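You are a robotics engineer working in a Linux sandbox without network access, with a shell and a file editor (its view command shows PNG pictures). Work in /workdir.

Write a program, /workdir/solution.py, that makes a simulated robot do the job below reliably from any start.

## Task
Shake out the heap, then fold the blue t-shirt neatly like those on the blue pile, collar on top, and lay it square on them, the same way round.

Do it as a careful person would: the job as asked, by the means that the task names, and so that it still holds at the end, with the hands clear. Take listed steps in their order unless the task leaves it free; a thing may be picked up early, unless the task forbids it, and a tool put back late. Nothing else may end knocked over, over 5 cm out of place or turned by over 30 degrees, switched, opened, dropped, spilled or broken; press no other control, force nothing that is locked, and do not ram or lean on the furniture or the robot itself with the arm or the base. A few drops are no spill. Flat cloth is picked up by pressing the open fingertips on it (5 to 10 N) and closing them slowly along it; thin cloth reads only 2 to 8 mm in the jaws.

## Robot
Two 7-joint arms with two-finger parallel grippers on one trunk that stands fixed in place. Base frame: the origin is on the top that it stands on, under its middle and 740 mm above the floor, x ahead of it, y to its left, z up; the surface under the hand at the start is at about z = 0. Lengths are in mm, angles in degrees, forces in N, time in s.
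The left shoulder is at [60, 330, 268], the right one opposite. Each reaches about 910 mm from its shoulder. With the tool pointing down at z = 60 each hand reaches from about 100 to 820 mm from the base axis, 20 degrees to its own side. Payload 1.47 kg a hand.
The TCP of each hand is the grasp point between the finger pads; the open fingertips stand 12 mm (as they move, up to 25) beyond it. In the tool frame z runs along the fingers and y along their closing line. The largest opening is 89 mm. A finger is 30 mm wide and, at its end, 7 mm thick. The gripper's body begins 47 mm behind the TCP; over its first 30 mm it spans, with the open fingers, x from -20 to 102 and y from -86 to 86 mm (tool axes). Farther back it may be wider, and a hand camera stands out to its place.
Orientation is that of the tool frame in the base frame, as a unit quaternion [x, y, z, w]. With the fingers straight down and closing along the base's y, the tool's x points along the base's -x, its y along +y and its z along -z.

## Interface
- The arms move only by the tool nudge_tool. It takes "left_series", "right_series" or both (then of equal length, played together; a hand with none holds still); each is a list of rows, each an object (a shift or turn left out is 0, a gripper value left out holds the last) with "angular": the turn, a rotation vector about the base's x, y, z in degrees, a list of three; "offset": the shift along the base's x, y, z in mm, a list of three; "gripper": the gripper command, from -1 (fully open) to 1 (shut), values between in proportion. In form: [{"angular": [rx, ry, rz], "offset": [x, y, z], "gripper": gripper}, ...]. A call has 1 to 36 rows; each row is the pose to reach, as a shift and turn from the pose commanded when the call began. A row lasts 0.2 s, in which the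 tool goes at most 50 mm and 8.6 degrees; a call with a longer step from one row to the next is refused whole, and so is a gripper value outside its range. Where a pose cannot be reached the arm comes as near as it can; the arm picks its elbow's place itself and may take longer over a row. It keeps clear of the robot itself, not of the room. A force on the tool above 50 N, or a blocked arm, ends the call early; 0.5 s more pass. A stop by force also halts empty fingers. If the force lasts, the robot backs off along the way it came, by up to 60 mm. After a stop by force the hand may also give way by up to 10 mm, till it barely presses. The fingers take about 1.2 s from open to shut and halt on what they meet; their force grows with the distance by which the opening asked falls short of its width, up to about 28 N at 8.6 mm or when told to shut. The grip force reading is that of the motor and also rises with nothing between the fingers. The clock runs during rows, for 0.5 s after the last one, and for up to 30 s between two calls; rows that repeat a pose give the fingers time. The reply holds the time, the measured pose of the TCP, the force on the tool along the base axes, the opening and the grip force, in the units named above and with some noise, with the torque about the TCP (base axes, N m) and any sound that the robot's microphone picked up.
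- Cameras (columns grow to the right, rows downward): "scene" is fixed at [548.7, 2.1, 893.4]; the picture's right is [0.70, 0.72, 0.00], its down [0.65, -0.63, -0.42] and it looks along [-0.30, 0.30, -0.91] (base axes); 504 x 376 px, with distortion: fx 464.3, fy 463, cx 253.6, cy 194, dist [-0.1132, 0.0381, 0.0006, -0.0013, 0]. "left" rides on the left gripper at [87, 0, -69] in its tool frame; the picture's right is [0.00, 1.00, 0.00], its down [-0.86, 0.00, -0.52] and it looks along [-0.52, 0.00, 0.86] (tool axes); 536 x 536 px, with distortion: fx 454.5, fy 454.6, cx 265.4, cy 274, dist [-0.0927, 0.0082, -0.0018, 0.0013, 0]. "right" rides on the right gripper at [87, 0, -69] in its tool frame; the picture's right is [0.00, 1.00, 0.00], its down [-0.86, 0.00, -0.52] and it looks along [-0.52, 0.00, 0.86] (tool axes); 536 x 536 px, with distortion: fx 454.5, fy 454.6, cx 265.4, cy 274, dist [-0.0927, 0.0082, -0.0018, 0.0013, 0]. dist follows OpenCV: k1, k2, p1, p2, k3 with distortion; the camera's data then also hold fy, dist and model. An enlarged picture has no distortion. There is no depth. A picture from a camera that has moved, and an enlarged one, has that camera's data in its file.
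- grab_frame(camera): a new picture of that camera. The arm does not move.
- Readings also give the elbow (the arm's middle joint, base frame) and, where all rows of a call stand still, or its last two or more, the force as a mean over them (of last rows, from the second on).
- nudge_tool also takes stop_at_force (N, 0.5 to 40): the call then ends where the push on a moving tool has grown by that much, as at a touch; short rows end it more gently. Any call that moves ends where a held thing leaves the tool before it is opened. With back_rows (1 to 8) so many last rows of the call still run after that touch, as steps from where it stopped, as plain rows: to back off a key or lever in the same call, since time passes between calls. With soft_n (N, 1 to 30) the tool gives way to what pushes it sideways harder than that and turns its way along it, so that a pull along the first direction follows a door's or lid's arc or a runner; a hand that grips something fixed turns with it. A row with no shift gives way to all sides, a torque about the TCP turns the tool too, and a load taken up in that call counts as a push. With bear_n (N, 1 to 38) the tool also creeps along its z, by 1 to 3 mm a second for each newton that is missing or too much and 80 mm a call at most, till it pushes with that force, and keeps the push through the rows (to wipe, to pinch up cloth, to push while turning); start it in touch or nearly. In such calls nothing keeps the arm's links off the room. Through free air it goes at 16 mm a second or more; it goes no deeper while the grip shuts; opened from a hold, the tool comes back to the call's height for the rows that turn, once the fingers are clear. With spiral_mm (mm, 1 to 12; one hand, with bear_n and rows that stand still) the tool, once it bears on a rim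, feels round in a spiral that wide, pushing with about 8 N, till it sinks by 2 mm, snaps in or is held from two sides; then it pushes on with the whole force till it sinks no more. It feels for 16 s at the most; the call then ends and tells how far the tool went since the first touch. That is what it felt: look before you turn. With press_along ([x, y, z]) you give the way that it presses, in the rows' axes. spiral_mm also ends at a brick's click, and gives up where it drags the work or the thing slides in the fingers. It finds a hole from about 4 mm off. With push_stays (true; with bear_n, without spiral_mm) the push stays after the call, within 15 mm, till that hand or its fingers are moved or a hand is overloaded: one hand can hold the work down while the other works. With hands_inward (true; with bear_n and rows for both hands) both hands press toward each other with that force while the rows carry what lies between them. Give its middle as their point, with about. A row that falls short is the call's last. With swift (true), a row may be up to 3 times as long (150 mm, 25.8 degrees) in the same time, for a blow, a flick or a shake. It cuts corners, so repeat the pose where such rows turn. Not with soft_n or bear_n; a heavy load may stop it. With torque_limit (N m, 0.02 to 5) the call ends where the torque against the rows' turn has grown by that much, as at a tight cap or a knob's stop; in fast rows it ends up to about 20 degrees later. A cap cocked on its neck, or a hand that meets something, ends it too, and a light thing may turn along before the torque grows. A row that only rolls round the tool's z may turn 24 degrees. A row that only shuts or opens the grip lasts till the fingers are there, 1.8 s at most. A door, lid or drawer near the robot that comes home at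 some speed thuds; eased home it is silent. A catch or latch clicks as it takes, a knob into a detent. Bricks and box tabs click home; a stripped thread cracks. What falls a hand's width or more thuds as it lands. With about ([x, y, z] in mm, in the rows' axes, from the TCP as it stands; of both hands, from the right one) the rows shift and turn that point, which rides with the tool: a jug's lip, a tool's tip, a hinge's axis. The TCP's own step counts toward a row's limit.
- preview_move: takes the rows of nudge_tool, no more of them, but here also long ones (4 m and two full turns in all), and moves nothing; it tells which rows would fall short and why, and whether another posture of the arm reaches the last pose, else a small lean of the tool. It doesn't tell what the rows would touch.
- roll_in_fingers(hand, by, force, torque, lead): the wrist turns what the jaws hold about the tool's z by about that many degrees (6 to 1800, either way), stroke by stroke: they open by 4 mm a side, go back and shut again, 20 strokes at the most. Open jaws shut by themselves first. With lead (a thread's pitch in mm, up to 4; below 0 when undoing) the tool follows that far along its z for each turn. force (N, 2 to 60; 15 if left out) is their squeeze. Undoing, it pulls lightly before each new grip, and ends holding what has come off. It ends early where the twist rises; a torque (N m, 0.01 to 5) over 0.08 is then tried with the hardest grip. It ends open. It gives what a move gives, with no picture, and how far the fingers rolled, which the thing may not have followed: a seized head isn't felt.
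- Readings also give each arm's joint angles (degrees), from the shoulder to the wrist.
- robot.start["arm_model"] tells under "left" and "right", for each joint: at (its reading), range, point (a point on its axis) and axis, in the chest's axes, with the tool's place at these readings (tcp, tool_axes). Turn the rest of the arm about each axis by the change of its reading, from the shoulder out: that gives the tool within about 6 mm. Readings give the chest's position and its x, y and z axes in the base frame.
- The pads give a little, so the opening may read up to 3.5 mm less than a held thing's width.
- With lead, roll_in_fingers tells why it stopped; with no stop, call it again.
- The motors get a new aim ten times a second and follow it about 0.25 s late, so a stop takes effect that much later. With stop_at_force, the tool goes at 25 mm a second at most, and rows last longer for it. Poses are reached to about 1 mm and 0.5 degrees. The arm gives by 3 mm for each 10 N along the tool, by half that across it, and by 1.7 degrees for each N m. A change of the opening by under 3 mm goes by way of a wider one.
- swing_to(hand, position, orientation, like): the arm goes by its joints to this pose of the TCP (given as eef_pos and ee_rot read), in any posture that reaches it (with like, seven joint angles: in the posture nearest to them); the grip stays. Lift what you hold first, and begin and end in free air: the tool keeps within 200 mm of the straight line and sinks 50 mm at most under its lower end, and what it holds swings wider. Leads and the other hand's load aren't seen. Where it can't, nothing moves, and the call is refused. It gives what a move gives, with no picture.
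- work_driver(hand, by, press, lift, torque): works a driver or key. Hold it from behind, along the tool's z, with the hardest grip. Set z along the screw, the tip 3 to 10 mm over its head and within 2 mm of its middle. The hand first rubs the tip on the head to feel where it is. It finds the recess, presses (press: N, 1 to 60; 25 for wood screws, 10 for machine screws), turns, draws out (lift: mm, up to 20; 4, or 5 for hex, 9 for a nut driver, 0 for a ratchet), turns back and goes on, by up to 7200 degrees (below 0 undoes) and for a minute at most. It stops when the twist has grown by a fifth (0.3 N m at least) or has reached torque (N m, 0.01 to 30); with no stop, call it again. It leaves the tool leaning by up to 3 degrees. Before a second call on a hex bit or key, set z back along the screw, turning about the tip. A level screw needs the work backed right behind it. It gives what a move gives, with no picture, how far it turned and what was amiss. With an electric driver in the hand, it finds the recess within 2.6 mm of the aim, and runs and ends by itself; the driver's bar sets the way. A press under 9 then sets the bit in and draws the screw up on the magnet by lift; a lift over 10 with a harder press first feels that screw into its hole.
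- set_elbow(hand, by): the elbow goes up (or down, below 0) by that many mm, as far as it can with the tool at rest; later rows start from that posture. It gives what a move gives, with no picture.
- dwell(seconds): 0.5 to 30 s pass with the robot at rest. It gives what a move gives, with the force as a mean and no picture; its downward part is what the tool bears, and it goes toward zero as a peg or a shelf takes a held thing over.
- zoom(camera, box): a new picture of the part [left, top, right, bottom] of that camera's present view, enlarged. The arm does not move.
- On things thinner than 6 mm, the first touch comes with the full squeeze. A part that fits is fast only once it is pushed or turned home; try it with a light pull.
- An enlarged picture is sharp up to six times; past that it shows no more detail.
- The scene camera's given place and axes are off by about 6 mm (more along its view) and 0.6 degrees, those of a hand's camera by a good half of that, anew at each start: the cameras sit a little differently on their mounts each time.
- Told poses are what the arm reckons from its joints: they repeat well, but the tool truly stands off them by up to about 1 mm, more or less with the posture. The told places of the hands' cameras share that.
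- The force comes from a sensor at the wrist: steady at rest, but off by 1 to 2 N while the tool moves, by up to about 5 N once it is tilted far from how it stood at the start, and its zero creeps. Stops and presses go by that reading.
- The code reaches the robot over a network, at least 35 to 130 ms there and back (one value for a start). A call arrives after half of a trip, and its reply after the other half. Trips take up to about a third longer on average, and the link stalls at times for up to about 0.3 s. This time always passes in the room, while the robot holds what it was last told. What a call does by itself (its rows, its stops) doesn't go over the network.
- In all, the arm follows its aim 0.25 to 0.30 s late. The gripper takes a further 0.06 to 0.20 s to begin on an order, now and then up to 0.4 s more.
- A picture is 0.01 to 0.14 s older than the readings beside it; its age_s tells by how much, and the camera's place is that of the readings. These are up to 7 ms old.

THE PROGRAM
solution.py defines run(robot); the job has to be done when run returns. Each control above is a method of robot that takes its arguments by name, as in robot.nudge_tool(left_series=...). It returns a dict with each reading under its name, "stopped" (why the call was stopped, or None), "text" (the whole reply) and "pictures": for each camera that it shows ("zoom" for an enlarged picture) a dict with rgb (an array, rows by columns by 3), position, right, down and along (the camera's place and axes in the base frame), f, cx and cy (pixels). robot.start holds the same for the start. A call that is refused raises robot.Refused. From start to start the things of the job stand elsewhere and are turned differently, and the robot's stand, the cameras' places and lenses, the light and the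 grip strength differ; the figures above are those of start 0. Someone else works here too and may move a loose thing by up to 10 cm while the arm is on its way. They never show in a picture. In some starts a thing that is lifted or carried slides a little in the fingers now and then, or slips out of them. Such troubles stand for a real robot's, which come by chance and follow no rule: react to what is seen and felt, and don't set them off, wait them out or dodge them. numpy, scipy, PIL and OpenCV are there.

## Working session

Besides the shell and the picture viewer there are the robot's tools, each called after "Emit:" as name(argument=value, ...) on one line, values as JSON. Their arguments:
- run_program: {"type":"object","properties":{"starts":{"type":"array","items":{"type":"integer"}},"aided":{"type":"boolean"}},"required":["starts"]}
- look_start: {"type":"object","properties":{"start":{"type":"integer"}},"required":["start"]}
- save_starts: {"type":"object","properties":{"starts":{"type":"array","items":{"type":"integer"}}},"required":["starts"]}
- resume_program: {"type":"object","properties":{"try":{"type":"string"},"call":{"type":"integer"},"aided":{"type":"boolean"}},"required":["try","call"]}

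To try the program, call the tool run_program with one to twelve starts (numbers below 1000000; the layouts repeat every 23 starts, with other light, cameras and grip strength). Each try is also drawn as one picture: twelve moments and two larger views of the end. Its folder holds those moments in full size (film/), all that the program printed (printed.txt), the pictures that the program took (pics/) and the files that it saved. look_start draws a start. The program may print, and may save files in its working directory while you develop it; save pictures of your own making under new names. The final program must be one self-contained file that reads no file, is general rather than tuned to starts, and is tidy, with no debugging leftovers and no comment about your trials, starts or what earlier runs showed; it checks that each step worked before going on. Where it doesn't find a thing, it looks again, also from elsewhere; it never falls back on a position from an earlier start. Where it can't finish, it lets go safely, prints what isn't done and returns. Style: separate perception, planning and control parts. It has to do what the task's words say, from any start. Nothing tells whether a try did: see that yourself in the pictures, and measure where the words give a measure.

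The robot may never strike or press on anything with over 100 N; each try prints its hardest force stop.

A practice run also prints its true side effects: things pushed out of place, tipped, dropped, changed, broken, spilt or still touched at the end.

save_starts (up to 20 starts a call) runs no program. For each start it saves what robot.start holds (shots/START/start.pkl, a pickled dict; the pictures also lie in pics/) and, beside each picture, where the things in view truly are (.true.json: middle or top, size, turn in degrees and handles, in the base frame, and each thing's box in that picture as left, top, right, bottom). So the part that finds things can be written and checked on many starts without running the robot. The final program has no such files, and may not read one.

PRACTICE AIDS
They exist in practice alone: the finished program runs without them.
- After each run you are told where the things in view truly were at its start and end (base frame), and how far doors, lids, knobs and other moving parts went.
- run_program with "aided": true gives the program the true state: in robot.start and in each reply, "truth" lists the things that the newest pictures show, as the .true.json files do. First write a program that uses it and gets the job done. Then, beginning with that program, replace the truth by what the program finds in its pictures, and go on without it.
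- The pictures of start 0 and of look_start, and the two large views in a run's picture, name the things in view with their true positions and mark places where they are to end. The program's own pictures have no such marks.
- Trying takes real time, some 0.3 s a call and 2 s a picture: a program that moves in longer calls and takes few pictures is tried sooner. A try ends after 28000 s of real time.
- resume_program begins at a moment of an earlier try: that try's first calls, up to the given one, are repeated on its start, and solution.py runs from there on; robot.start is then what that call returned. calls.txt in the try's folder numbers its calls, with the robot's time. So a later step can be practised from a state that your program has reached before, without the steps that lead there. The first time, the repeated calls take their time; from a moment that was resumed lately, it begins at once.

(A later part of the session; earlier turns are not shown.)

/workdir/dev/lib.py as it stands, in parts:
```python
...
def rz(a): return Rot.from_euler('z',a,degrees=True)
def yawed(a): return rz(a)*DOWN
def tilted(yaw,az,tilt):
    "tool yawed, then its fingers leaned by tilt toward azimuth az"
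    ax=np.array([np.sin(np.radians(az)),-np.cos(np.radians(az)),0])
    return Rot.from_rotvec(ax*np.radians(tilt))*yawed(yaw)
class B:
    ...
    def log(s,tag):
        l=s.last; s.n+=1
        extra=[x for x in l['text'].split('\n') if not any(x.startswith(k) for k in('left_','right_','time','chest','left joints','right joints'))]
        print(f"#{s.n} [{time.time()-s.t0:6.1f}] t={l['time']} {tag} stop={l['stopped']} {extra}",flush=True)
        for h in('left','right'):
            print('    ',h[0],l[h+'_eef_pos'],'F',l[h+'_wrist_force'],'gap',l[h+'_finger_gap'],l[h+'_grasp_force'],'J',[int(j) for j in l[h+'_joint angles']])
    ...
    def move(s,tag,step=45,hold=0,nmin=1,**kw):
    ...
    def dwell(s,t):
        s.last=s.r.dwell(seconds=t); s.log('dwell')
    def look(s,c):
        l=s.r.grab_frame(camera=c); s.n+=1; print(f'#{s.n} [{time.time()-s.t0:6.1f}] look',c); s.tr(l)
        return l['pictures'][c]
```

View /workdir/runs/005_start0/film.png

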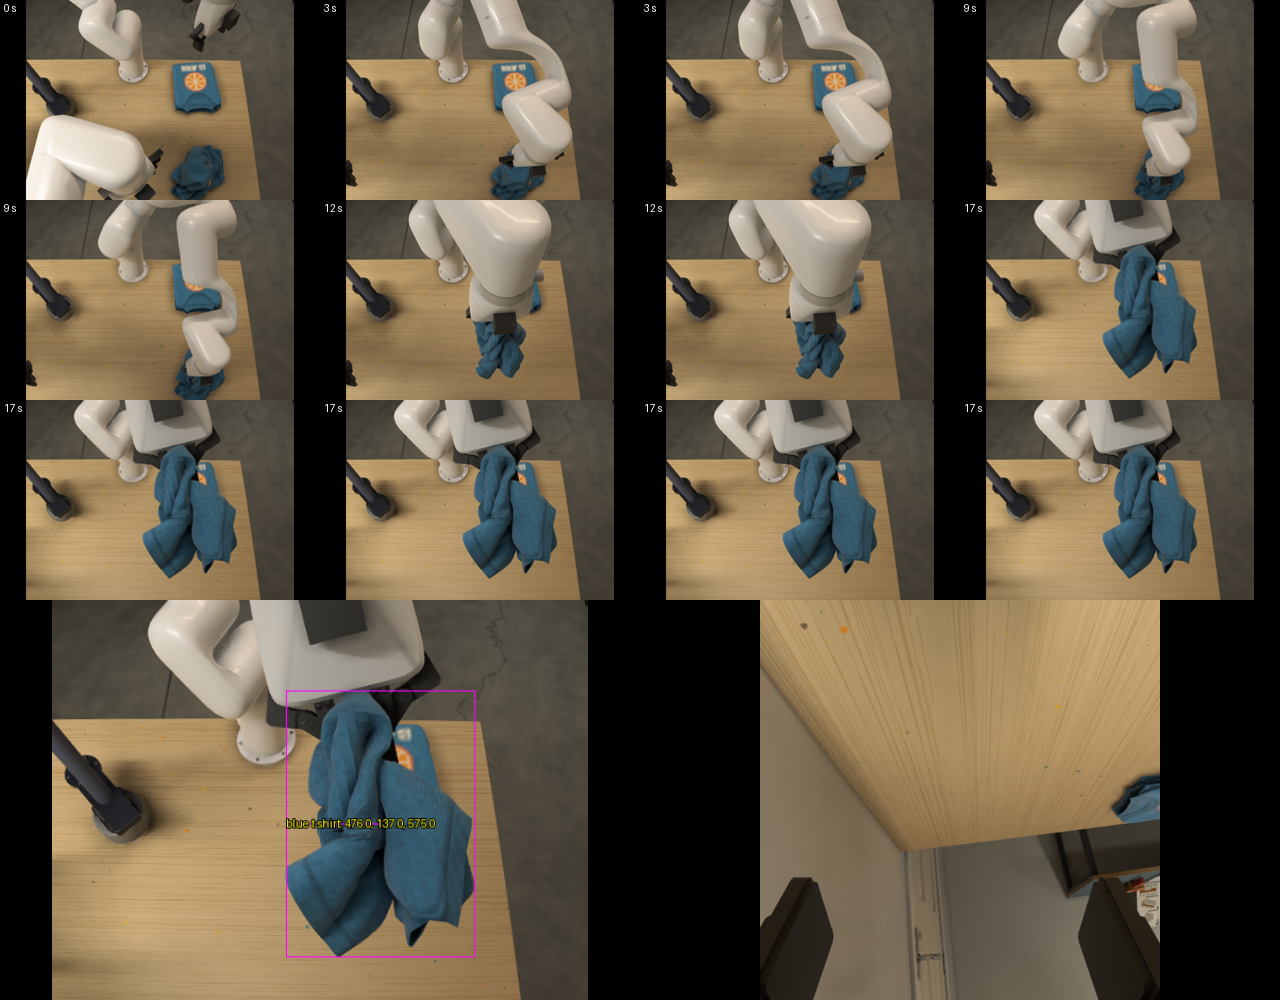

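View /workdir/view/a.png

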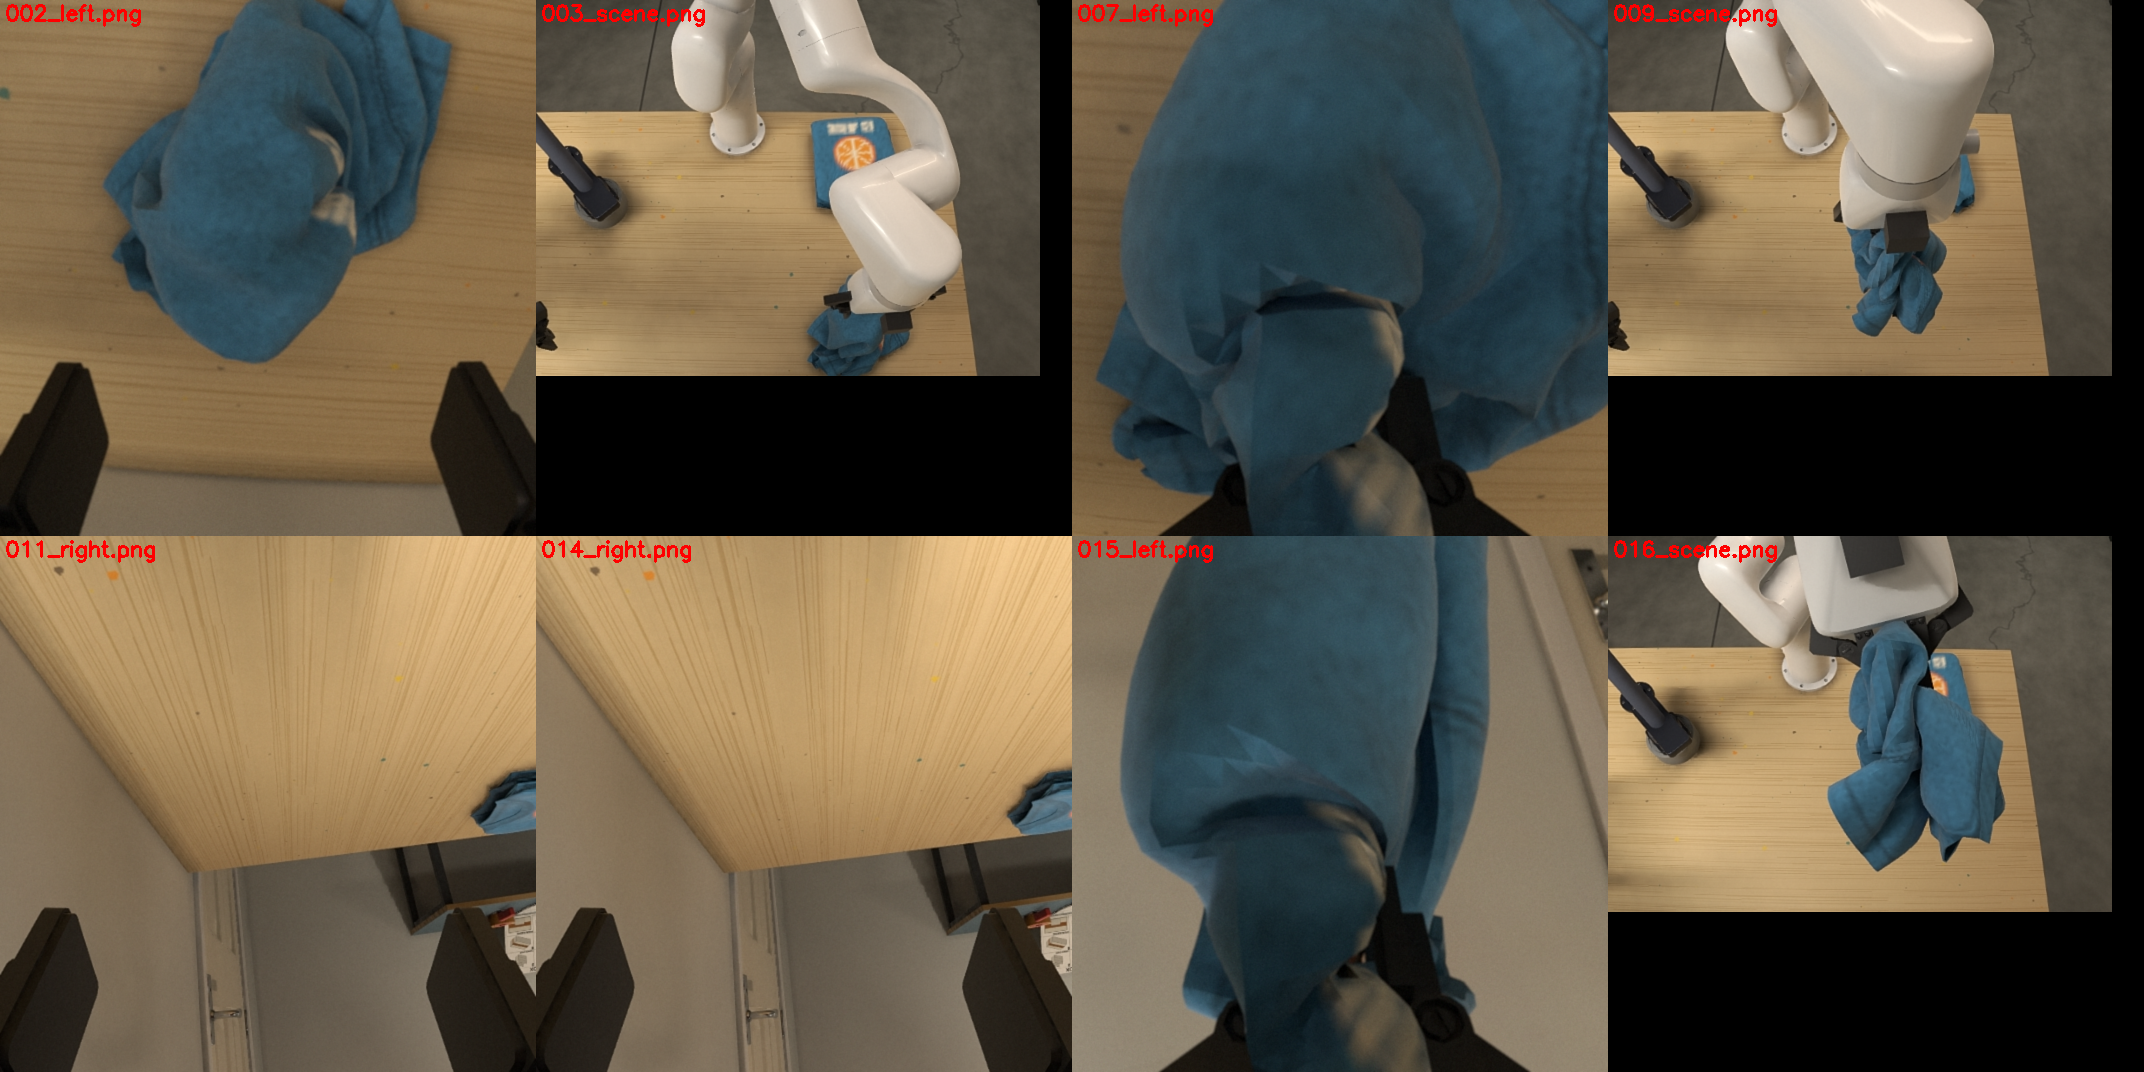

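```bash
cd /workdir; cat > dev/kin.py <<'E'
import numpy as np
from scipy.spatial.transform import Rotation as Rot
def rodr(a,t):
    K=np.array([[0,-a[2],a[1]],[a[2],0,-a[0]],[-a[1],a[0],0]])
    return np.eye(3)+np.sin(t)*K+(1-np.cos(t))*K@K
class Arm:
    def __init__(s,start,h):
        m=start['arm_model'][h]; c=np.array(start['chest position'])
        s.at=np.array(m['at']); s.rng=np.array(m['range']); s.pt=np.array(m['point'])+c
        s.ax=np.array(m['axis']); s.ax/=np.linalg.norm(s.ax,axis=1)[:,None]
        s.tcp=np.array(m['tcp'])+c; s.R=Rot.from_matrix(np.array(m['tool_axes']).T).as_matrix()
    def fk(s,q):
        R=np.eye(3); t=np.zeros(3); P=[];A=[]
        for i in range(7):
            P.append(R@s.pt[i]+t); A.append(R@s.ax[i])
            r=rodr(s.ax[i],np.radians(q[i]-s.at[i]))
            t=t+R@(s.pt[i]-r@s.pt[i]); R=R@r
        return R@s.tcp+t,R@s.R,np.array(P),np.array(A)
    def ik(s,p,R,q0,it=60,bias=0.1):
        q=np.array(q0,float); R=R.as_matrix() if hasattr(R,'as_matrix') else R
        for k in range(it):
            t,r,P,A=s.fk(q)
            e=np.r_[(p-t)/300,Rot.from_matrix(R@r.T).as_rotvec()]
            J=np.vstack([np.cross(A,t-P).T/300,A.T])
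            n=np.linalg.norm(e)
            if n>0.3: e=e*0.3/n
            Ji=J.T@np.linalg.inv(J@J.T+1e-3*np.eye(6))
            z=np.zeros(7); z[2]=-np.radians(q[2])*bias if k<it-10 else 0
            q=np.clip(q+np.degrees(Ji@e+(np.eye(7)-Ji@J)@z),s.rng[:,0]+2,s.rng[:,1]-2)
        t,r,P,A=s.fk(q)
        return q,np.linalg.norm(p-t),np.degrees(Rot.from_matrix(R@r.T).magnitude())
E
python3 - <<'E'
import sys,pickle; sys.path.insert(0,'dev')
from lib import *; from kin import *
np.set_printoptions(precision=0,suppress=True)
d=pickle.load(open('shots/0/start.pkl','rb'))
L=Arm(d,'left');R=Arm(d,'right')
print(L.fk([-18, 26, 34, 120, -22, 40, 170])[0], R.fk([50, -115, -27, 166, -27, 93, -175])[0])
print(L.fk([0]*7)); print(R.fk([0]*7))
for p,o in [([250,-250,250],tilted(50,60,55)),([300,-250,300],tilted(50,60,55)),([330,-250,300],tilted(-100,70,60)),([350,-220,350],tilted(-110,70,100)),([300,-150,350],tilted(40,50,60)),([350,-200,300],tilted(0,20,30))]:
    q,e,a=R.ik(np.array(p),o,R.at); print(p,q,round(e),round(a),R.fk(q)[2][[3,5]])
for p,o in [([450,100,700],tilted(-60,-30,80)),([450,100,600],tilted(-60,-30,40)),([400,100,580],tilted(-60,-30,0)),([450,100,750],tilted(-120,-30,90))]:
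    q,e,a=L.ik(np.array(p),o,L.at); print(p,q,round(e),round(a),L.fk(q)[2][[3,5]])
E
```

```text
[546. 199.  50.] [ 232. -289.  286.]
(array([ -41.,  330., 1150.]), array([[-1.,  0., -0.],
       [-0., -1., -0.],
       [-0., -0.,  1.]]), array([[  60.,  330.,  268.],
       [  60.,  330.,  268.],
       [  60.,  330.,  561.],
       [ 113.,  330.,  561.],
       [  35.,  330.,  904.],
       [  35.,  330.,  904.],
       [ -41.,  330., 1001.]]), array([[ 0.,  0., -1.],
       [-0.,  1.,  0.],
       [ 0., -0., -1.],
       [-0.,  1.,  0.],
       [ 0.,  0., -1.],
       [-0.,  1.,  0.],
       [ 0.,  0., -1.]]))
(array([ -41., -330., 1150.]), array([[-1.,  0., -0.],
       [-0., -1., -0.],
       [-0., -0.,  1.]]), array([[  60., -330.,  268.],
       [  60., -330.,  268.],
       [  60., -330.,  561.],
       [ 113., -330.,  561.],
       [  35., -330.,  904.],
       [  35., -330.,  904.],
       [ -41., -330., 1001.]]), array([[ 0.,  0.,  1.],
       [-0.,  1.,  0.],
       [-0., -0.,  1.],
       [-0.,  1., -0.],
       [-0., -0.,  1.],
       [-0.,  1.,  0.],
       [-0., -0.,  1.]]))
[250, -250, 250] [  15. -114.  -60.  179.  -29.   91. -173.] 72 43 [[-197. -446.  173.]
 [ 106. -439.  350.]]
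[300, -250, 300] [  53. -114.  -53.  170.  -45.   76. -173.] 34 15 [[ -78. -578.  178.]
 [ 168. -437.  386.]]
[330, -250, 300] [ -21.  -50.   -8.  161.   54.   83. -120.] 0 0 [[-121. -268.  496.]
 [ 194. -414.  446.]]
[350, -220, 350] [ -29.  -32.   -6.  167.   85.  105. -134.] 0 0 [[ -41. -279.  543.]
 [ 212. -438.  359.]]
[300, -150, 350] [  50.  -91.  -25.  176.  -22.   35. -173.] 0 0 [[-113. -569.  309.]
 [ 135. -340.  408.]]
[350, -200, 300] [  26.  -58.    0.  160.   -4.   49. -153.] 0 0 [[-140. -426.  466.]
 [ 176. -274.  476.]]
[450, 100, 700] [  4. -38.  17. 115.  35.  24. 126.] 0 0 [[-82. 324. 530.]
 [213. 200. 675.]]
[450, 100, 600] [ 11. -24.  13.  94.   9.  69. 144.] 0 0 [[-11. 332. 557.]
 [259. 202. 740.]]
[400, 100, 580] [ 34.  21.   1.  23.  -0. 136. 154.] 2 0 [[187. 245. 524.]
 [336. 144. 825.]]
[450, 100, 750] [ 24. -34.   5. 114.  11.  10.  82.] 0 0 [[-51. 374. 540.]
 [231. 215. 675.]]
```

```bash
cd /workdir; cat >> dev/lib.py <<'E'
from kin import Arm
def startno(): return int(os.getcwd().split('start')[-1].split('_')[0])
def grip(gap): return float(np.clip(1-2*gap/89,-1,1))
def tip(gap): return 12+np.sqrt(55**2-(gap/2-9)**2)-42
CAM=np.array([87,0,-69.]); CAX=np.array([[0,1,0],[-.856,0,-.517],[-.517,0,.856]]).T
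def campose(c,target,roll):
    z=np.array(target,float)-c; z/=np.linalg.norm(z)
    x=np.cross(z,[0,0,1.]) if abs(z[2])<.99 else np.array([0,1.,0]); x/=np.linalg.norm(x); y=np.cross(z,x)
    R=Rot.from_matrix(np.c_[x,y,z]@rz(roll).as_matrix()@CAX.T)
    return np.array(c)-R.apply(CAM),R
def swing(b,h,p,R,like=None):
    kw={} if like is None else {'like':[float(x) for x in like]}
    b.last=b.r.swing_to(hand=h,position=[float(x) for x in p],orientation=R.as_quat().tolist(),**kw); b.log('swing '+h)
def pinch(b,hands,gap,force=6,n=5):
    g=grip(gap)
    rows=[{'gripper':g}]*2+[{'gripper':float(x)} for x in np.linspace(g,1,n+1)[1:]]+[{'gripper':1}]
    b.rows('pinch',bear_n=force,**{h+'_series':rows for h in hands})
def shake(b,hands,amp,n=3):
    rows=[]
    for i in range(n): rows+=[{'offset':list(map(float,amp))},{'offset':[0,0,0]}]
    b.rows('shake',swift=True,**{h+'_series':rows for h in hands})
E
python3 - <<'E'
import sys,pickle; sys.path.insert(0,'dev')
from lib import *
np.set_printoptions(precision=0,suppress=True)
d=pickle.load(open('shots/0/start.pkl','rb'))
R=Arm(d,'right')
for c in ([300,-300,400],[250,-250,450],[350,-280,300]):
  for roll in range(-180,180,45):
    p,o=campose(np.array(c,float),[450,150,400],roll)
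    q,e,a=R.ik(p,o,R.at); print(c,roll,p,q,round(e),round(a),R.fk(q)[2][[3,5]].ravel())
E
```

```text
[300, -300, 400] -180 [ 333. -201.  439.] [ 115. -114.  -25.  142.  -57.   89. -172.] 4 1 [ 200. -581.  192.  261. -437.  506.]
[300, -300, 400] -135 [ 359. -210.  427.] [  95. -106.  -49.  135.  -29.   73. -164.] 0 0 [ 126. -616.  222.  338. -465.  459.]
[300, -300, 400] -90 [ 370. -214.  400.] [   1.  -10.  -24.  132.   66.  117. -173.] 0 44 [  55. -351.  565.  365. -468.  446.]
[300, -300, 400] -45 [ 359. -210.  373.] [ -20.   -4.   -7.  146.   78.  125. -173.] 0 17 [  90. -347.  564.  331. -464.  337.]
[300, -300, 400] 0 [ 333. -201.  361.] [ -26.  -17.   -4.  171.   94.  122. -149.] 0 0 [  25. -316.  563.  219. -422.  290.]
[300, -300, 400] 45 [ 307. -193.  373.] [  50. -113.  -75.  172. -173.   -8. -173.] 48 40 [ -77. -573.  164.  200. -427.  324.]
[300, -300, 400] 90 [ 296. -189.  400.] [-135.  -92.   26.  163.  -11.  176. -126.] 114 25 [ 283. -136.  306.  126. -402.  473.]
[300, -300, 400] 135 [ 307. -193.  427.] [ 137. -114.   -5.  163.  -81.  105. -173.] 48 9 [ 273. -525.  197.  131. -372.  479.]
[250, -250, 450] -180 [ 298. -154.  477.] [  88.  -84.  -25.  142.  -35.   66. -173.] 0 0 [  74. -617.  346.  198. -374.  567.]
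[250, -250, 450] -135 [ 322. -167.  466.] [  73.  -77.  -40.  141.    0.   59. -173.] 0 0 [  14. -605.  373.  258. -409.  531.]
[250, -250, 450] -90 [ 331. -175.  438.] [  60.  -69.  -52.  148.   36.   60. -173.] 0 0 [ -37. -577.  403.  276. -426.  457.]
[250, -250, 450] -45 [ 319. -173.  411.] [ -17.  -33.   -7.  162.   88.  112. -173.] 0 0 [ -54. -301.  541.  239. -417.  388.]
[250, -250, 450] 0 [ 294. -161.  400.] [  -0. -114.  -15.  179.  100.   57.  -95.] 189 16 [-228. -343.  195.   51. -366.  407.]
[250, -250, 450] 45 [ 270. -148.  411.] [  43. -100.  -11.  178. -172.    3. -153.] 0 0 [-152. -539.  266.   93. -336.  414.]
[250, -250, 450] 90 [ 262. -140.  438.] [ 108. -108.   -9.  175.  -89.   79. -173.] 0 35 [ 161. -607.  226.   87. -331.  430.]
[250, -250, 450] 135 [ 273. -143.  466.] [ 126.  -95.  -10.  152.  -74.   98. -173.] 0 2 [ 242. -564.  295.  129. -343.  542.]
[350, -280, 300] -180 [ 371. -190.  361.] [  85. -114.  -61.  156.  -60.   65. -173.] 39 24 [  82. -611.  172.  284. -414.  381.]
[350, -280, 300] -135 [ 398. -193.  350.] [  94. -114.  -67.  138.  -36.   69. -173.] 13 10 [ 127. -602.  167.  381. -444.  351.]
[350, -280, 300] -90 [ 411. -190.  323.] [ -29.   14.   13.  125.   68.  119. -173.] 0 64 [ 170. -377.  541.  446. -446.  334.]
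[350, -280, 300] -45 [ 401. -181.  296.] [ -34.   27.   20.  132.   75.  123. -173.] 0 35 [ 218. -415.  505.  421. -427.  218.]
[350, -280, 300] 0 [ 375. -173.  285.] [ -12.   26.   -2.  152.   91.  135. -173.] 0 4 [ 232. -369.  508.  319. -396.  169.]
[350, -280, 300] 45 [ 348. -169.  296.] [ -77.  -36.  106.  179. -173.  143.  -80.] 36 6 [  69. -140.  497.  188. -300.  208.]
[350, -280, 300] 90 [ 335. -172.  323.] [  54. -101.  -91.  173. -173.    2. -173.] 8 10 [ -66. -593.  210.  219. -397.  272.]
[350, -280, 300] 135 [ 345. -181.  350.] [  55. -114.  -81.  179.  -83.   41. -173.] 39 50 [ -54. -581.  157.  191. -380.  308.]
```

```bash
cd /workdir; python3 - <<'E'
import sys,pickle; sys.path.insert(0,'dev')
from lib import *
np.set_printoptions(precision=0,suppress=True)
d=pickle.load(open('shots/0/start.pkl','rb'))
R=Arm(d,'right')
for c in ([200,-200,500],[220,-220,520],[180,-170,450]):
  for roll in (-60,-45,-30,0):
    p,o=campose(np.array(c,float),[450,150,400],roll)
    q,e,a=R.ik(p,o,[-17,-33,-7,162,88,112,-160]); print(c,roll,p,q,round(e),round(a),R.fk(q)[2][[3,5]].ravel())
E
cat > solution.py <<'E'
import sys; sys.path.insert(0,'/workdir/dev')
from lib import *
def observe(b):
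    p,o=campose(np.array([220,-220,520.]),[450,150,400],-30)
    try: swing(b,'right',p,o,[-17,-33,-7,150,80,112,-150])
    except Exception as e: print('refused',e)
def run(robot):
    b=B(robot); v=startno()//23
    if v==0:   # table touch calibration, no cloth
        b.move('go',right=([300,-150,60],yawed(-10),-1),left=([330,400,300],yawed(-60),-1))
        b.look('left')
        for gap in (89,60,40,20,0):
            b.move('near',right=([300,-150,tip(gap)+6],None,grip(gap)),hold=3)
            b.rows('bear',right_series=[{}]*3,bear_n=6)
            b.dwell(.5)
        for gap in (89,40):
            b.move('near',right=([300,-150,tip(gap)+6],None,grip(gap)),hold=5)
            pinch(b,['right'],gap)
            b.move('up',right=([300,-150,50],None,1))
        b.move('go',right=([450,0,300],yawed(-10),-1),left=([560,200,330],yawed(-180+10),-1))
        b.look('left')
        b.move('go',right=([400,-50,300],yawed(-10),-1),left=([450,330,330],yawed(-90),-1))
        b.look('left')
        p,o=campose(np.array([420,380,380.]),[400,-50,400],0)
        swing(b,'left',p,o); b.look('left')
        b.move('roll',right=(None,yawed(-100),None)); b.look('left')
        return
    if v in(1,3):
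        b.move('away',right=([300,-200,400],yawed(0),-1),left=([553,290,150],yawed(-45),grip(50)))
        observe(b)
    if v==1:   # sleeve tip
        b.move('down',left=([553,290,tip(50)+15],None,grip(50)))
        b.look('left')
        pinch(b,['left'],50)
    if v==3:   # top of the heap, shallow
        b.move('down',left=([545,201,160],None,grip(60)))
        b.move('down',left=([545,201,110],None,grip(60)))
        b.move('shut',left=(None,None,1))
    if v in(1,3):
        b.move('up',left=([450,150,720],tilted(-60,-30,80),1))
        b.look('right')
        shake(b,['left'],[0,0,-120])
        b.look('right'); b.look('scene')
    if v==2:
        b.move('away',right=([500,50,200],yawed(-60),grip(50)),left=([553,330,200],yawed(-120),grip(50)))
        b.move('down',right=([526,105,tip(50)+15],yawed(-30),grip(50)),left=([553,295,tip(50)+15],yawed(-150),grip(50)))
        pinch(b,['left','right'],50)
        b.move('up',right=([400,-150,480],None,1),left=([400,150,480],None,1))
        b.look('scene')
        b.move('spread',right=([400,-280,480],None,1),left=([400,280,480],None,1),stop_at_force=4)
        shake(b,['left','right'],[0,0,-100])
        b.look('scene'); b.look('left'); b.look('right')
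E
```

```text
[200, -200, 500] -60 [ 284. -141.  458.] [ -21.  -61.   -0.  163.   90.  102. -159.] 0 0 [-156. -248.  456.  172. -373.  459.]
[200, -200, 500] -45 [ 278. -139.  450.] [ -19.  -71.    0.  172.   98.   97. -144.] 0 0 [-185. -243.  413.  146. -359.  423.]
[200, -200, 500] -30 [ 270. -135.  444.] [ -11.  -87.    2.  179.  107.   82. -126.] 15 2 [-224. -271.  334.  114. -335.  401.]
[200, -200, 500] 0 [ 254. -125.  439.] [  42. -100.   15.  179.  139.   14. -122.] 12 1 [-168. -521.  265.   54. -289.  406.]
[220, -220, 520] -60 [ 299. -157.  474.] [ -23.  -51.   -1.  155.   86.  108. -161.] 0 0 [-119. -256.  494.  203. -396.  487.]
[220, -220, 520] -45 [ 292. -155.  466.] [ -23.  -59.   -1.  163.   92.  105. -147.] 0 0 [-145. -243.  466.  176. -385.  453.]
[220, -220, 520] -30 [ 285. -153.  460.] [ -22.  -71.   -0.  172.  100.   98. -129.] 0 0 [-181. -231.  412.  143. -365.  422.]
[220, -220, 520] 0 [ 268. -144.  455.] [   8. -109.   13.  179.  112.   50.  -84.] 57 6 [-233. -356.  221.   59. -298.  409.]
[180, -170, 450] -60 [ 271. -114.  418.] [ -11.  -75.    3.  177.  102.   89. -163.] 0 0 [-204. -277.  396.  142. -337.  397.]
[180, -170, 450] -45 [ 265. -111.  410.] [   9.  -88.   -0.  179.  110.   66. -152.] 58 6 [-227. -378.  330.  112. -322.  402.]
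[180, -170, 450] -30 [ 259. -107.  404.] [  52.  -98.  -18.  179.  125.   20. -173.] 55 5 [-110. -574.  275.  111. -333.  403.]
[180, -170, 450] 0 [244. -95. 399.] [  37. -110.   73.  179.  173.   18. -107.] 61 13 [-194. -457.  180.    7. -207.  322.]
```

Emit:
run_program(starts=[0,23,46,69], aided=true)

```text
start 0: the program crashed; ended at 44 s after 28 calls; force stops 0; side effects: none; picture: runs/006_start0/film.png
truly, at the start (base frame, mm): blue t-shirt middle [545.0, 201.0, 36.0], its own corners (two of the hem, then the upper outer ends) [[483.0, 250.0, 2.0], [547.0, 214.0, 2.0], [526.0, 99.0, 1.0], [553.0, 300.0, 1.0]], the middle of its top edge [603.0, 140.0, 5.0], 19% lying open; folded blue t-shirt middle [307.0, 450.0, 31.0], turned -130.0 degrees; folded blue t-shirt middle [320.0, 446.0, 10.0], turned -133.0 degrees
truly, at the end (base frame, mm): blue t-shirt middle [545.0, 201.0, 36.0], its own corners (two of the hem, then the upper outer ends) [[483.0, 250.0, 2.0], [547.0, 214.0, 2.0], [526.0, 99.0, 1.0], [553.0, 300.0, 1.0]], the middle of its top edge [603.0, 140.0, 5.0], 19% lying open; folded blue t-shirt middle [307.0, 450.0, 31.0], turned -130.0 degrees; folded blue t-shirt middle [320.0, 446.0, 10.0], turned -133.0 degrees
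0.1] gap 88.8 0.1 J [-22, -40, 5, 139, 3, 80, 101]
     r [299.5, -150.0, 49.7] F [0.4, 0.2, -0.3] gap 0.0 20.8 J [28, -10, 9, 163, 3, 27, -135]
#21 [  29.2] t=29.4 near stop=None []
     l [330.2, 400.1, 300.3] F [0.2, 0.1, 0.0] gap 88.8 0.0 J [-22, -40, 5, 139, 3, 80, 101]
     r [300.0, -149.7, 30.5] F [0.1, 0.1, 0.0] gap 40.0 0.0 J [27, -5, 9, 163, 2, 22, -135]
#22 [  37.6] t=37.1 pinch stop=None []
     l [330.1, 400.2, 300.3] F [0.0, 0.1, 0.1] gap 88.8 0.1 J [-22, -40, 5, 139, 3, 80, 101]
     r [300.7, -149.4, 24.0] F [-1.2, -1.2, 6.8] gap 0.0 11.8 J [27, -4, 10, 163, 1, 20, -134]
#23 [  39.0] t=37.9 up stop=None []
     l [330.2, 400.2, 300.3] F [-0.1, 0.0, 0.1] gap 88.8 0.1 J [-22, -40, 5, 139, 3, 80, 101]
     r [299.0, -150.9, 47.4] F [0.3, 0.3, -0.1] gap 0.0 11.7 J [28, -10, 9, 163, 3, 26, -135]
#24 [  43.1] t=41.3 go stop=None []
     l [560.3, 199.9, 330.4] F [0.4, -0.1, 0.2] gap 88.8 0.1 J [1, 7, 14, 90, -2, 81, 26]
     r [450.7, 0.7, 299.8] F [-0.1, 0.2, -0.2] gap 88.8 0.0 J [29, 6, 11, 97, -1, 76, -128]
#25 [  45.7] look left
     T {'centre': [545, 201, 36], 'top_z': 125, 'own_corners': [[483, 250, 2], [547, 214, 2], [526, 99, 1], [553, 300, 1]], 'lies_open': 0.19, 'neck': [603, 140, 5]}
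#26 [  48.3] t=44.0 go stop=None []
     l [449.3, 330.1, 329.5] F [0.0, 0.0, -0.2] gap 88.8 0.0 J [-9, -17, 7, 118, 2, 79, 87]
     r [399.6, -50.5, 300.3] F [0.2, -0.4, -0.4] gap 88.8 0.1 J [27, -7, 10, 113, 1, 74, -132]
#27 [  50.2] look left
     T {'centre': [545, 201, 36], 'top_z': 125, 'own_corners': [[483, 250, 2], [547, 214, 2], [526, 99, 1], [553, 300, 1]], 'lies_open': 0.19, 'neck': [603, 140, 5]}
Traceback (most recent call last):
  File "solution.py", line 25, in run
    swing(b,'left',p,o); b.look('left')
    ~~~~~^^^^^^^^^^^^^^
  File "/workdir/dev/lib.py", line 60, in swing
    b.last=b.r.swing_to(hand=h,position=[float(x) for x in p],orientation=R.as_quat().tolist(),**kw); b.log('swing '+h)
           ~~~~~~~~~~~~^^^^^^^^^^^^^^^^^^^^^^^^^^^^^^^^^^^^^^^^^^^^^^^^^^^^^^^^^^^^^^^^^^^^^^^^^^^^^
Refused: it found no way there; nothing moved

start 23: the program ran to its end; ended at 17 s after 10 calls; force stops 0; side effects: print tee is still touched; picture: runs/006_start23/film.png
truly, at the start (base frame, mm): blue t-shirt middle [545.0, 201.0, 36.0], its own corners (two of the hem, then the upper outer ends) [[483.0, 250.0, 2.0], [547.0, 214.0, 2.0], [526.0, 99.0, 1.0], [553.0, 300.0, 1.0]], the middle of its top edge [603.0, 140.0, 5.0], 19% lying open; folded blue t-shirt middle [307.0, 450.0, 31.0], turned -130.0 degrees; folded blue t-shirt middle [320.0, 446.0, 10.0], turned -133.0 degrees
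truly, at the end (base frame, mm): blue t-shirt middle [470.0, 121.0, 544.0], its own corners (two of the hem, then the upper outer ends) [[500.0, 146.0, 438.0], [424.0, 148.0, 319.0], [473.0, 121.0, 363.0], [478.0, 141.0, 703.0]], the middle of its top edge [522.0, 124.0, 575.0], 10% lying open
#1 [   2.3] t=2.9 away stop=None []
     l [553.0, 290.7, 150.9] F [0.3, 0.2, -0.2] gap 50.2 0.1 J [-39, 13, 46, 118, -12, 53, 148]
     r [300.2, -199.2, 400.0] F [-0.3, 0.1, 0.2] gap 88.8 0.0 J [24, -37, 2, 121, 1, 96, -153]
refused it found no way there; nothing moved
#2 [  12.1] t=5.0 down stop=None []
     l [553.6, 289.5, 36.3] F [-0.2, -0.1, 0.1] gap 50.2 0.4 J [-32, 28, 38, 121, -27, 39, 159]
     r [300.3, -199.3, 400.0] F [-0.2, 0.1, 0.2] gap 88.8 0.0 J [24, -37, 2, 121, 1, 96, -153]
#3 [  14.7] look left
     T {'centre': [546, 202, 34], 'top_z': 119, 'own_corners': [[483, 250, 2], [547, 213, 2], [526, 99, 1], [553, 300, 1]], 'lies_open': 0.19, 'neck': [603, 140, 5]}
#4 [  61.4] t=9.7 pinch stop=None []
     l [554.2, 288.5, 31.2] F [-0.8, -0.6, 5.4] gap 6.9 21.9 J [-32, 29, 37, 121, -28, 38, 159]
     r [300.2, -199.3, 400.0] F [-0.2, 0.2, 0.0] gap 88.8 0.1 J [24, -37, 2, 121, 1, 96, -153]
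#5 [ 102.5] t=13.7 up stop=None []
     l [448.7, 151.5, 717.0] F [-0.6, 0.2, -0.6] gap 6.3 20.6 J [-22, -44, 21, 110, 62, 43, 106]
     r [300.2, -199.3, 400.0] F [-0.1, 0.1, 0.0] gap 88.8 0.2 J [24, -37, 2, 121, 1, 96, -153]
#6 [ 105.3] look right
     T {'centre': [469, 124, 551], 'top_z': 750, 'own_corners': [[497, 160, 446], [412, 137, 329], [468, 123, 373], [477, 142, 706]], 'lies_open': 0.1, 'neck': [530, 143, 586]}
#7 [ 128.7] t=16.5 shake stop=None []
     l [449.3, 150.6, 714.5] F [-0.7, 0.2, -0.3] gap 6.3 20.4 J [-23, -44, 21, 110, 63, 43, 105]
     r [300.3, -199.3, 399.9] F [0.0, 0.0, -0.2] gap 88.8 0.1 J [24, -37, 2, 121, 1, 96, -153]
#8 [ 131.0] look right
     T {'centre': [471, 121, 544], 'top_z': 744, 'own_corners': [[502, 147, 438], [424, 149, 319], [474, 122, 363], [478, 141, 703]], 'lies_open': 0.1, 'neck': [522, 125, 576]}
#9 [ 133.1] look scene
     T {'centre': [471, 121, 544], 'top_z': 744, 'own_corners': [[500, 146, 438], [424, 148, 319], [474, 121, 363], [478, 141, 703]], 'lies_open': 0.1, 'neck': [522, 124, 575]}

start 46: the program ran to its end; ended at 20 s after 10 calls; force stops 0; side effects: print tee is still touched; picture: runs/006_start46/film.png
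truly, at the start (base frame, mm): blue t-shirt middle [545.0, 201.0, 36.0], its own corners (two of the hem, then the upper outer ends) [[483.0, 250.0, 2.0], [547.0, 214.0, 2.0], [526.0, 99.0, 1.0], [553.0, 300.0, 1.0]], the middle of its top edge [603.0, 140.0, 5.0], 19% lying open; folded blue t-shirt middle [307.0, 450.0, 31.0], turned -130.0 degrees; folded blue t-shirt middle [320.0, 446.0, 10.0], turned -133.0 degrees
truly, at the end (base frame, mm): blue t-shirt middle [393.0, 27.0, 375.0], its own corners (two of the hem, then the upper outer ends) [[352.0, 184.0, 208.0], [405.0, -119.0, 193.0], [402.0, -196.0, 448.0], [394.0, 192.0, 449.0]], the middle of its top edge [407.0, 30.0, 338.0], 17% lying open
#1 [   3.2] t=3.6 away stop=None []
     l [553.7, 329.7, 200.0] F [-0.2, -0.3, 0.2] gap 50.0 0.0 J [-33, 7, 35, 114, -5, 59, 63]
     r [500.4, 50.5, 199.9] F [-0.1, -0.1, 0.0] gap 50.0 0.0 J [37, 23, 4, 91, -1, 65, -78]
#2 [   9.2] t=5.2 down stop=None []
     l [552.6, 295.5, 37.6] F [-0.4, 0.0, 0.1] gap 50.0 0.1 J [-29, 26, 34, 122, -24, 37, 50]
     r [525.4, 104.5, 37.3] F [-0.1, -0.1, -0.2] gap 50.0 0.1 J [35, 45, 9, 83, -8, 51, -102]
#3 [  95.3] t=11.9 pinch stop=None []
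     l [553.8, 294.7, 30.0] F [-0.2, -1.2, 5.8] gap 5.5 18.5 J [-29, 27, 33, 122, -24, 36, 50]
     r [526.9, 107.0, 29.0] F [0.6, 1.3, 5.9] gap 4.0 18.3 J [36, 46, 9, 83, -9, 49, -101]
#4 [ 125.3] t=15.1 up stop=None []
     l [398.0, 150.6, 476.5] F [-0.2, -0.4, -0.2] gap 5.5 17.9 J [-28, -17, 42, 87, 12, 105, 45]
     r [397.8, -152.2, 474.2] F [0.0, 0.3, -0.6] gap 3.6 17.8 J [19, -12, 6, 88, 1, 103, -123]
#5 [ 126.7] look scene
     T {'centre': [392, 23, 354], 'top_z': 471, 'own_corners': [[339, 187, 214], [423, -95, 187], [401, -156, 446], [393, 152, 447]], 'lies_open': 0.21, 'neck': [421, 21, 308]}
#6 [ 149.0] t=17.7 spread stop=stopped in row 2 (right hand): the force on the tool changed by as much as was asked; the commanded pose now lies on the row's line, as far along as the tool got ["stopped in row 2 (right hand): the force on the tool changed by as much as was asked; the commanded pose now lies on the row's line, as far along as the tool got"]
     l [398.9, 190.0, 477.7] F [0.0, -3.2, -0.2] gap 5.5 18.1 J [-30, -20, 37, 90, 13, 105, 38]
     r [398.4, -192.0, 476.2] F [-0.1, 3.4, -0.3] gap 4.0 18.0 J [18, -15, 2, 91, 0, 103, -128]
#7 [ 163.5] t=19.5 shake stop=None []
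     l [399.2, 190.7, 478.1] F [-0.2, -3.3, -0.2] gap 5.5 17.7 J [-30, -20, 38, 89, 13, 106, 38]
     r [398.8, -192.0, 475.4] F [-0.3, 3.2, -0.4] gap 4.0 18.2 J [19, -15, 2, 91, 0, 103, -128]
#8 [ 164.7] look scene
     T {'centre': [393, 27, 375], 'top_z': 473, 'own_corners': [[358, 183, 208], [392, -120, 192], [402, -196, 448], [394, 192, 449]], 'lies_open': 0.17, 'neck': [396, 30, 339]}
#9 [ 167.3] look left
     T {'centre': [393, 27, 375], 'top_z': 473, 'own_corners': [[355, 186, 208], [400, -120, 192], [402, -196, 448], [394, 192, 449]], 'lies_open': 0.17, 'neck': [398, 30, 338]}
#10 [ 168.8] look right
     T {'centre': [393, 27, 375], 'top_z': 473, 'own_corners': [[353, 185, 208], [404, -120, 193], [402, -196, 448], [394, 192, 449]], 'lies_open': 0.17, 'neck': [405, 30, 338]}

start 69: the program ran to its end; ended at 15 s after 10 calls; force stops 0; side effects: print tee is still touched; picture: runs/006_start69/film.png
truly, at the start (base frame, mm): blue t-shirt middle [545.0, 201.0, 36.0], its own corners (two of the hem, then the upper outer ends) [[483.0, 250.0, 2.0], [547.0, 214.0, 2.0], [526.0, 99.0, 1.0], [553.0, 300.0, 1.0]], the middle of its top edge [603.0, 140.0, 5.0], 19% lying open; folded blue t-shirt middle [307.0, 450.0, 31.0], turned -130.0 degrees; folded blue t-shirt middle [320.0, 446.0, 10.0], turned -133.0 degrees
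truly, at the end (base frame, mm): blue t-shirt middle [481.0, 130.0, 605.0], its own corners (two of the hem, then the upper outer ends) [[445.0, 155.0, 491.0], [466.0, 122.0, 564.0], [543.0, 90.0, 534.0], [484.0, 191.0, 438.0]], the middle of its top edge [529.0, 130.0, 528.0], 11% lying open
#1 [   2.1] t=2.8 away stop=None []
     l [553.5, 290.1, 149.4] F [-0.1, -0.1, 0.1] gap 50.0 0.0 J [115, -74, -80, 112, -71, 92, -175]
     r [300.6, -198.9, 399.8] F [0.2, -0.1, -0.2] gap 88.8 0.0 J [24, -37, 2, 121, 1, 96, -153]
refused it found no way there; nothing moved
#2 [   3.3] t=4.2 down stop=None []
     l [544.6, 201.1, 160.5] F [0.0, 0.1, 0.1] gap 59.9 0.0 J [126, -71, -80, 110, -69, 92, -166]
     r [300.6, -199.2, 399.7] F [-0.1, -0.1, -0.1] gap 88.8 0.0 J [24, -37, 2, 121, 1, 96, -153]
#3 [   7.7] t=5.3 down stop=None []
     l [544.7, 200.4, 110.2] F [0.2, 0.3, 0.2] gap 59.9 0.0 J [126, -74, -86, 113, -73, 87, -165]
     r [300.6, -199.1, 399.7] F [0.0, -0.1, -0.1] gap 88.8 0.1 J [24, -37, 2, 121, 1, 96, -153]
#4 [  30.7] t=8.4 shut stop=None []
     l [544.5, 200.6, 109.9] F [-0.2, 0.1, 0.1] gap 4.8 28.6 J [126, -74, -86, 113, -73, 87, -165]
     r [300.6, -199.1, 399.7] F [0.2, -0.1, -0.1] gap 88.8 0.0 J [24, -37, 2, 121, 1, 96, -153]
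#5 [  69.2] t=12.0 up stop=None []
     l [449.8, 150.0, 720.3] F [3.6, 0.5, 5.0] gap 4.8 27.9 J [115, -63, -26, 107, -87, 68, -169]
     r [300.7, -199.1, 399.7] F [0.1, 0.0, -0.1] gap 88.8 0.0 J [24, -37, 2, 121, 1, 96, -153]
#6 [  72.1] look right
     T {'centre': [485, 129, 609], 'top_z': 748, 'own_corners': [[455, 146, 495], [482, 118, 577], [558, 89, 540], [483, 190, 446]], 'lies_open': 0.11, 'neck': [531, 130, 534]}
#7 [  91.7] t=14.2 shake stop=None []
     l [449.6, 150.2, 720.6] F [3.5, 0.5, 4.8] gap 4.8 27.6 J [115, -63, -26, 107, -87, 68, -168]
     r [300.4, -198.7, 399.8] F [0.2, 0.1, 0.1] gap 88.8 0.0 J [24, -37, 2, 121, 1, 96, -153]
#8 [  94.1] look right
     T {'centre': [482, 131, 606], 'top_z': 748, 'own_corners': [[449, 161, 492], [467, 124, 565], [544, 96, 533], [482, 194, 439]], 'lies_open': 0.11, 'neck': [530, 134, 529]}
#9 [  96.4] look scene
     T {'centre': [482, 130, 605], 'top_z': 748, 'own_corners': [[447, 158, 491], [466, 122, 564], [543, 91, 534], [484, 189, 438]], 'lies_open': 0.11, 'neck': [531, 131, 528]}
```

```bash
cd /workdir; ls -la --time-style=full-iso runs/*/solution.py runs/*/printed.txt | tail -12
```

```text
-rw-r--r-- 1 agent agent 2937 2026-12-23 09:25:47.537409542 +0000 runs/004_start0/printed.txt
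-rw-r--r-- 1 agent agent 2432 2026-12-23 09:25:43.202439116 +0000 runs/004_start0/solution.py
-rw-r--r-- 1 agent agent 3093 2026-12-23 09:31:04.469395309 +0000 runs/005_start0/printed.txt
-rw-r--r-- 1 agent agent  594 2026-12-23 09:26:50.153406889 +0000 runs/005_start0/solution.py
-rw-r--r-- 1 agent agent 7024 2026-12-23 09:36:59.841394420 +0000 runs/006_start0/printed.txt
-rw-r--r-- 1 agent agent 2518 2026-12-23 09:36:08.323952996 +0000 runs/006_start0/solution.py
-rw-r--r-- 1 agent agent 1972 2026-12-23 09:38:20.313375735 +0000 runs/006_start23/printed.txt
-rw-r--r-- 1 agent agent 2518 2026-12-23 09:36:06.279319553 +0000 runs/006_start23/solution.py
-rw-r--r-- 1 agent agent 2482 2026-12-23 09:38:58.429374024 +0000 runs/006_start46/printed.txt
-rw-r--r-- 1 agent agent 2518 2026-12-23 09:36:08.605252977 +0000 runs/006_start46/solution.py
-rw-r--r-- 1 agent agent 2027 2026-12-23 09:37:46.269377264 +0000 runs/006_start69/printed.txt
-rw-r--r-- 1 agent agent 2518 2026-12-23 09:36:08.787847516 +0000 runs/006_start69/solution.py
```

```bash
cd /workdir; cat > dev/mont.py <<'E'
import cv2,numpy as np,sys,glob
# usage: mont.py out cols size files...
out,cols,size=sys.argv[1],int(sys.argv[2]),int(sys.argv[3])
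ims=[]
for f in sys.argv[4:]:
    im=cv2.imread(f); s=size/max(im.shape[:2]); im=cv2.resize(im,None,fx=s,fy=s,interpolation=cv2.INTER_AREA if s<1 else cv2.INTER_CUBIC)
    ims.append((f,im))
H=max(i.shape[0] for f,i in ims); W=max(i.shape[1] for f,i in ims); T=[]
for f,im in ims:
    c=np.zeros((H,W,3),np.uint8); c[:im.shape[0],:im.shape[1]]=im
    p=f.split('/'); cv2.putText(c,(p[1].split('start')[-1]+' ' if len(p)>2 else '')+p[-1][:-4],(3,14),0,0.5,(0,0,255),1,cv2.LINE_AA); T.append(c)
while len(T)%cols: T.append(np.zeros_like(T[0]))
cv2.imwrite(out,np.vstack([np.hstack(T[i:i+cols]) for i in range(0,len(T),cols)]))
E
grep -v '^     l\|  T' runs/006_start0/printed.txt | cut -c1-150 | head -48; python3 dev/mont.py view/a.png 4 450 $(ls runs/006_start0/pics/*.png runs/006_start46/pics/*.png runs/006_start23/pics/*.png| grep -v 000_)
```

```text
#1 [   2.2] t=2.4 go stop=None []
     r [299.6, -150.5, 60.1] F [-0.1, -0.3, 0.0] gap 88.8 0.1 J [28, -12, 9, 162, 4, 30, -136]
#2 [   3.4] look left
#3 [   4.4] t=3.8 near stop=None []
     r [299.9, -149.0, 17.7] F [0.1, 0.0, 0.0] gap 88.8 0.1 J [27, -2, 9, 163, 1, 19, -134]
#4 [   5.4] t=5.0 bear stop=None []
     r [300.1, -148.7, 11.9] F [-1.3, -0.5, 4.0] gap 88.8 0.3 J [27, 0, 9, 163, 0, 17, -133]
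#5 [   6.3] t=6.0 dwell stop=None []
     r [300.1, -148.7, 11.9] F [-1.3, -0.4, 3.7] gap 88.8 0.2 J [27, 0, 9, 163, 0, 17, -133]
#6 [   8.1] t=7.4 near stop=None []
     r [299.9, -150.8, 25.3] F [0.2, 0.2, -0.4] gap 59.9 0.1 J [27, -4, 9, 163, 2, 21, -134]
#7 [   9.1] t=8.6 bear stop=None []
     r [299.8, -150.4, 20.5] F [-2.9, -1.6, 6.9] gap 60.8 1.8 J [27, -3, 9, 163, 1, 20, -134]
#8 [   9.9] t=9.7 dwell stop=None []
     r [299.8, -150.4, 20.5] F [-3.0, -1.5, 6.9] gap 60.8 1.7 J [27, -3, 9, 163, 1, 20, -134]
#9 [  11.0] t=11.1 near stop=None []
     r [300.1, -149.9, 27.8] F [0.0, -0.2, -0.1] gap 40.5 0.0 J [27, -5, 9, 163, 2, 21, -134]
#10 [  12.6] t=12.2 bear stop=None []
     r [300.3, -149.5, 23.7] F [-1.4, -0.4, 7.7] gap 40.8 1.7 J [27, -4, 9, 163, 1, 20, -134]
#11 [  13.4] t=13.3 dwell stop=None []
     r [300.3, -149.5, 23.7] F [-1.3, -0.5, 7.9] gap 40.8 1.4 J [27, -4, 9, 163, 1, 20, -134]
#12 [  14.5] t=14.7 near stop=None []
     r [299.1, -150.6, 27.8] F [0.1, 0.2, -0.4] gap 19.7 0.1 J [27, -5, 9, 163, 2, 21, -134]
#13 [  15.5] t=15.9 bear stop=None []
     r [299.5, -150.1, 24.7] F [-3.3, -2.1, 8.5] gap 20.0 0.8 J [27, -4, 9, 163, 2, 21, -134]
#14 [  16.2] t=16.9 dwell stop=None []
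     r [299.5, -150.1, 24.7] F [-3.2, -1.9, 8.7] gap 20.0 0.3 J [27, -4, 9, 163, 2, 21, -134]
#15 [  17.8] t=18.3 near stop=None []
     r [299.5, -150.0, 27.0] F [0.0, 0.1, -0.5] gap 0.0 22.5 J [27, -5, 9, 163, 2, 21, -134]
#16 [  18.9] t=19.5 bear stop=None []
     r [299.9, -149.8, 23.9] F [-3.7, -2.3, 12.0] gap 0.0 23.0 J [27, -4, 10, 163, 1, 20, -134]
#17 [  19.8] t=20.5 dwell stop=None []
     r [299.9, -149.8, 23.9] F [-3.9, -2.6, 12.1] gap 0.0 21.8 J [27, -4, 10, 163, 1, 20, -134]
#18 [  21.4] t=22.3 near stop=None []
     r [299.0, -150.5, 14.0] F [0.4, 0.2, -0.2] gap 88.8 0.1 J [27, -1, 9, 163, 1, 18, -134]
#19 [  26.3] t=26.8 pinch stop=stopped in row 7 (right hand): the held thing left the tool; the commanded pose is now the measured one ['stopped in ro
     r [299.4, -150.6, 23.9] F [0.0, 0.4, 1.0] gap 0.0 19.3 J [27, -4, 9, 163, 2, 20, -134]
#20 [  27.2] t=27.6 up stop=None []
     r [299.5, -150.0, 49.7] F [0.4, 0.2, -0.3] gap 0.0 20.8 J [28, -10, 9, 163, 3, 27, -135]
#21 [  29.2] t=29.4 near stop=None []
     r [300.0, -149.7, 30.5] F [0.1, 0.1, 0.0] gap 40.0 0.0 J [27, -5, 9, 163, 2, 22, -135]
#22 [  37.6] t=37.1 pinch stop=None []
     r [300.7, -149.4, 24.0] F [-1.2, -1.2, 6.8] gap 0.0 11.8 J [27, -4, 10, 163, 1, 20, -134]
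#23 [  39.0] t=37.9 up stop=None []
     r [299.0, -150.9, 47.4] F [0.3, 0.3, -0.1] gap 0.0 11.7 J [28, -10, 9, 163, 3, 26, -135]
#24 [  43.1] t=41.3 go stop=None []
     r [450.7, 0.7, 299.8] F [-0.1, 0.2, -0.2] gap 88.8 0.0 J [29, 6, 11, 97, -1, 76, -128]
#25 [  45.7] look left
```

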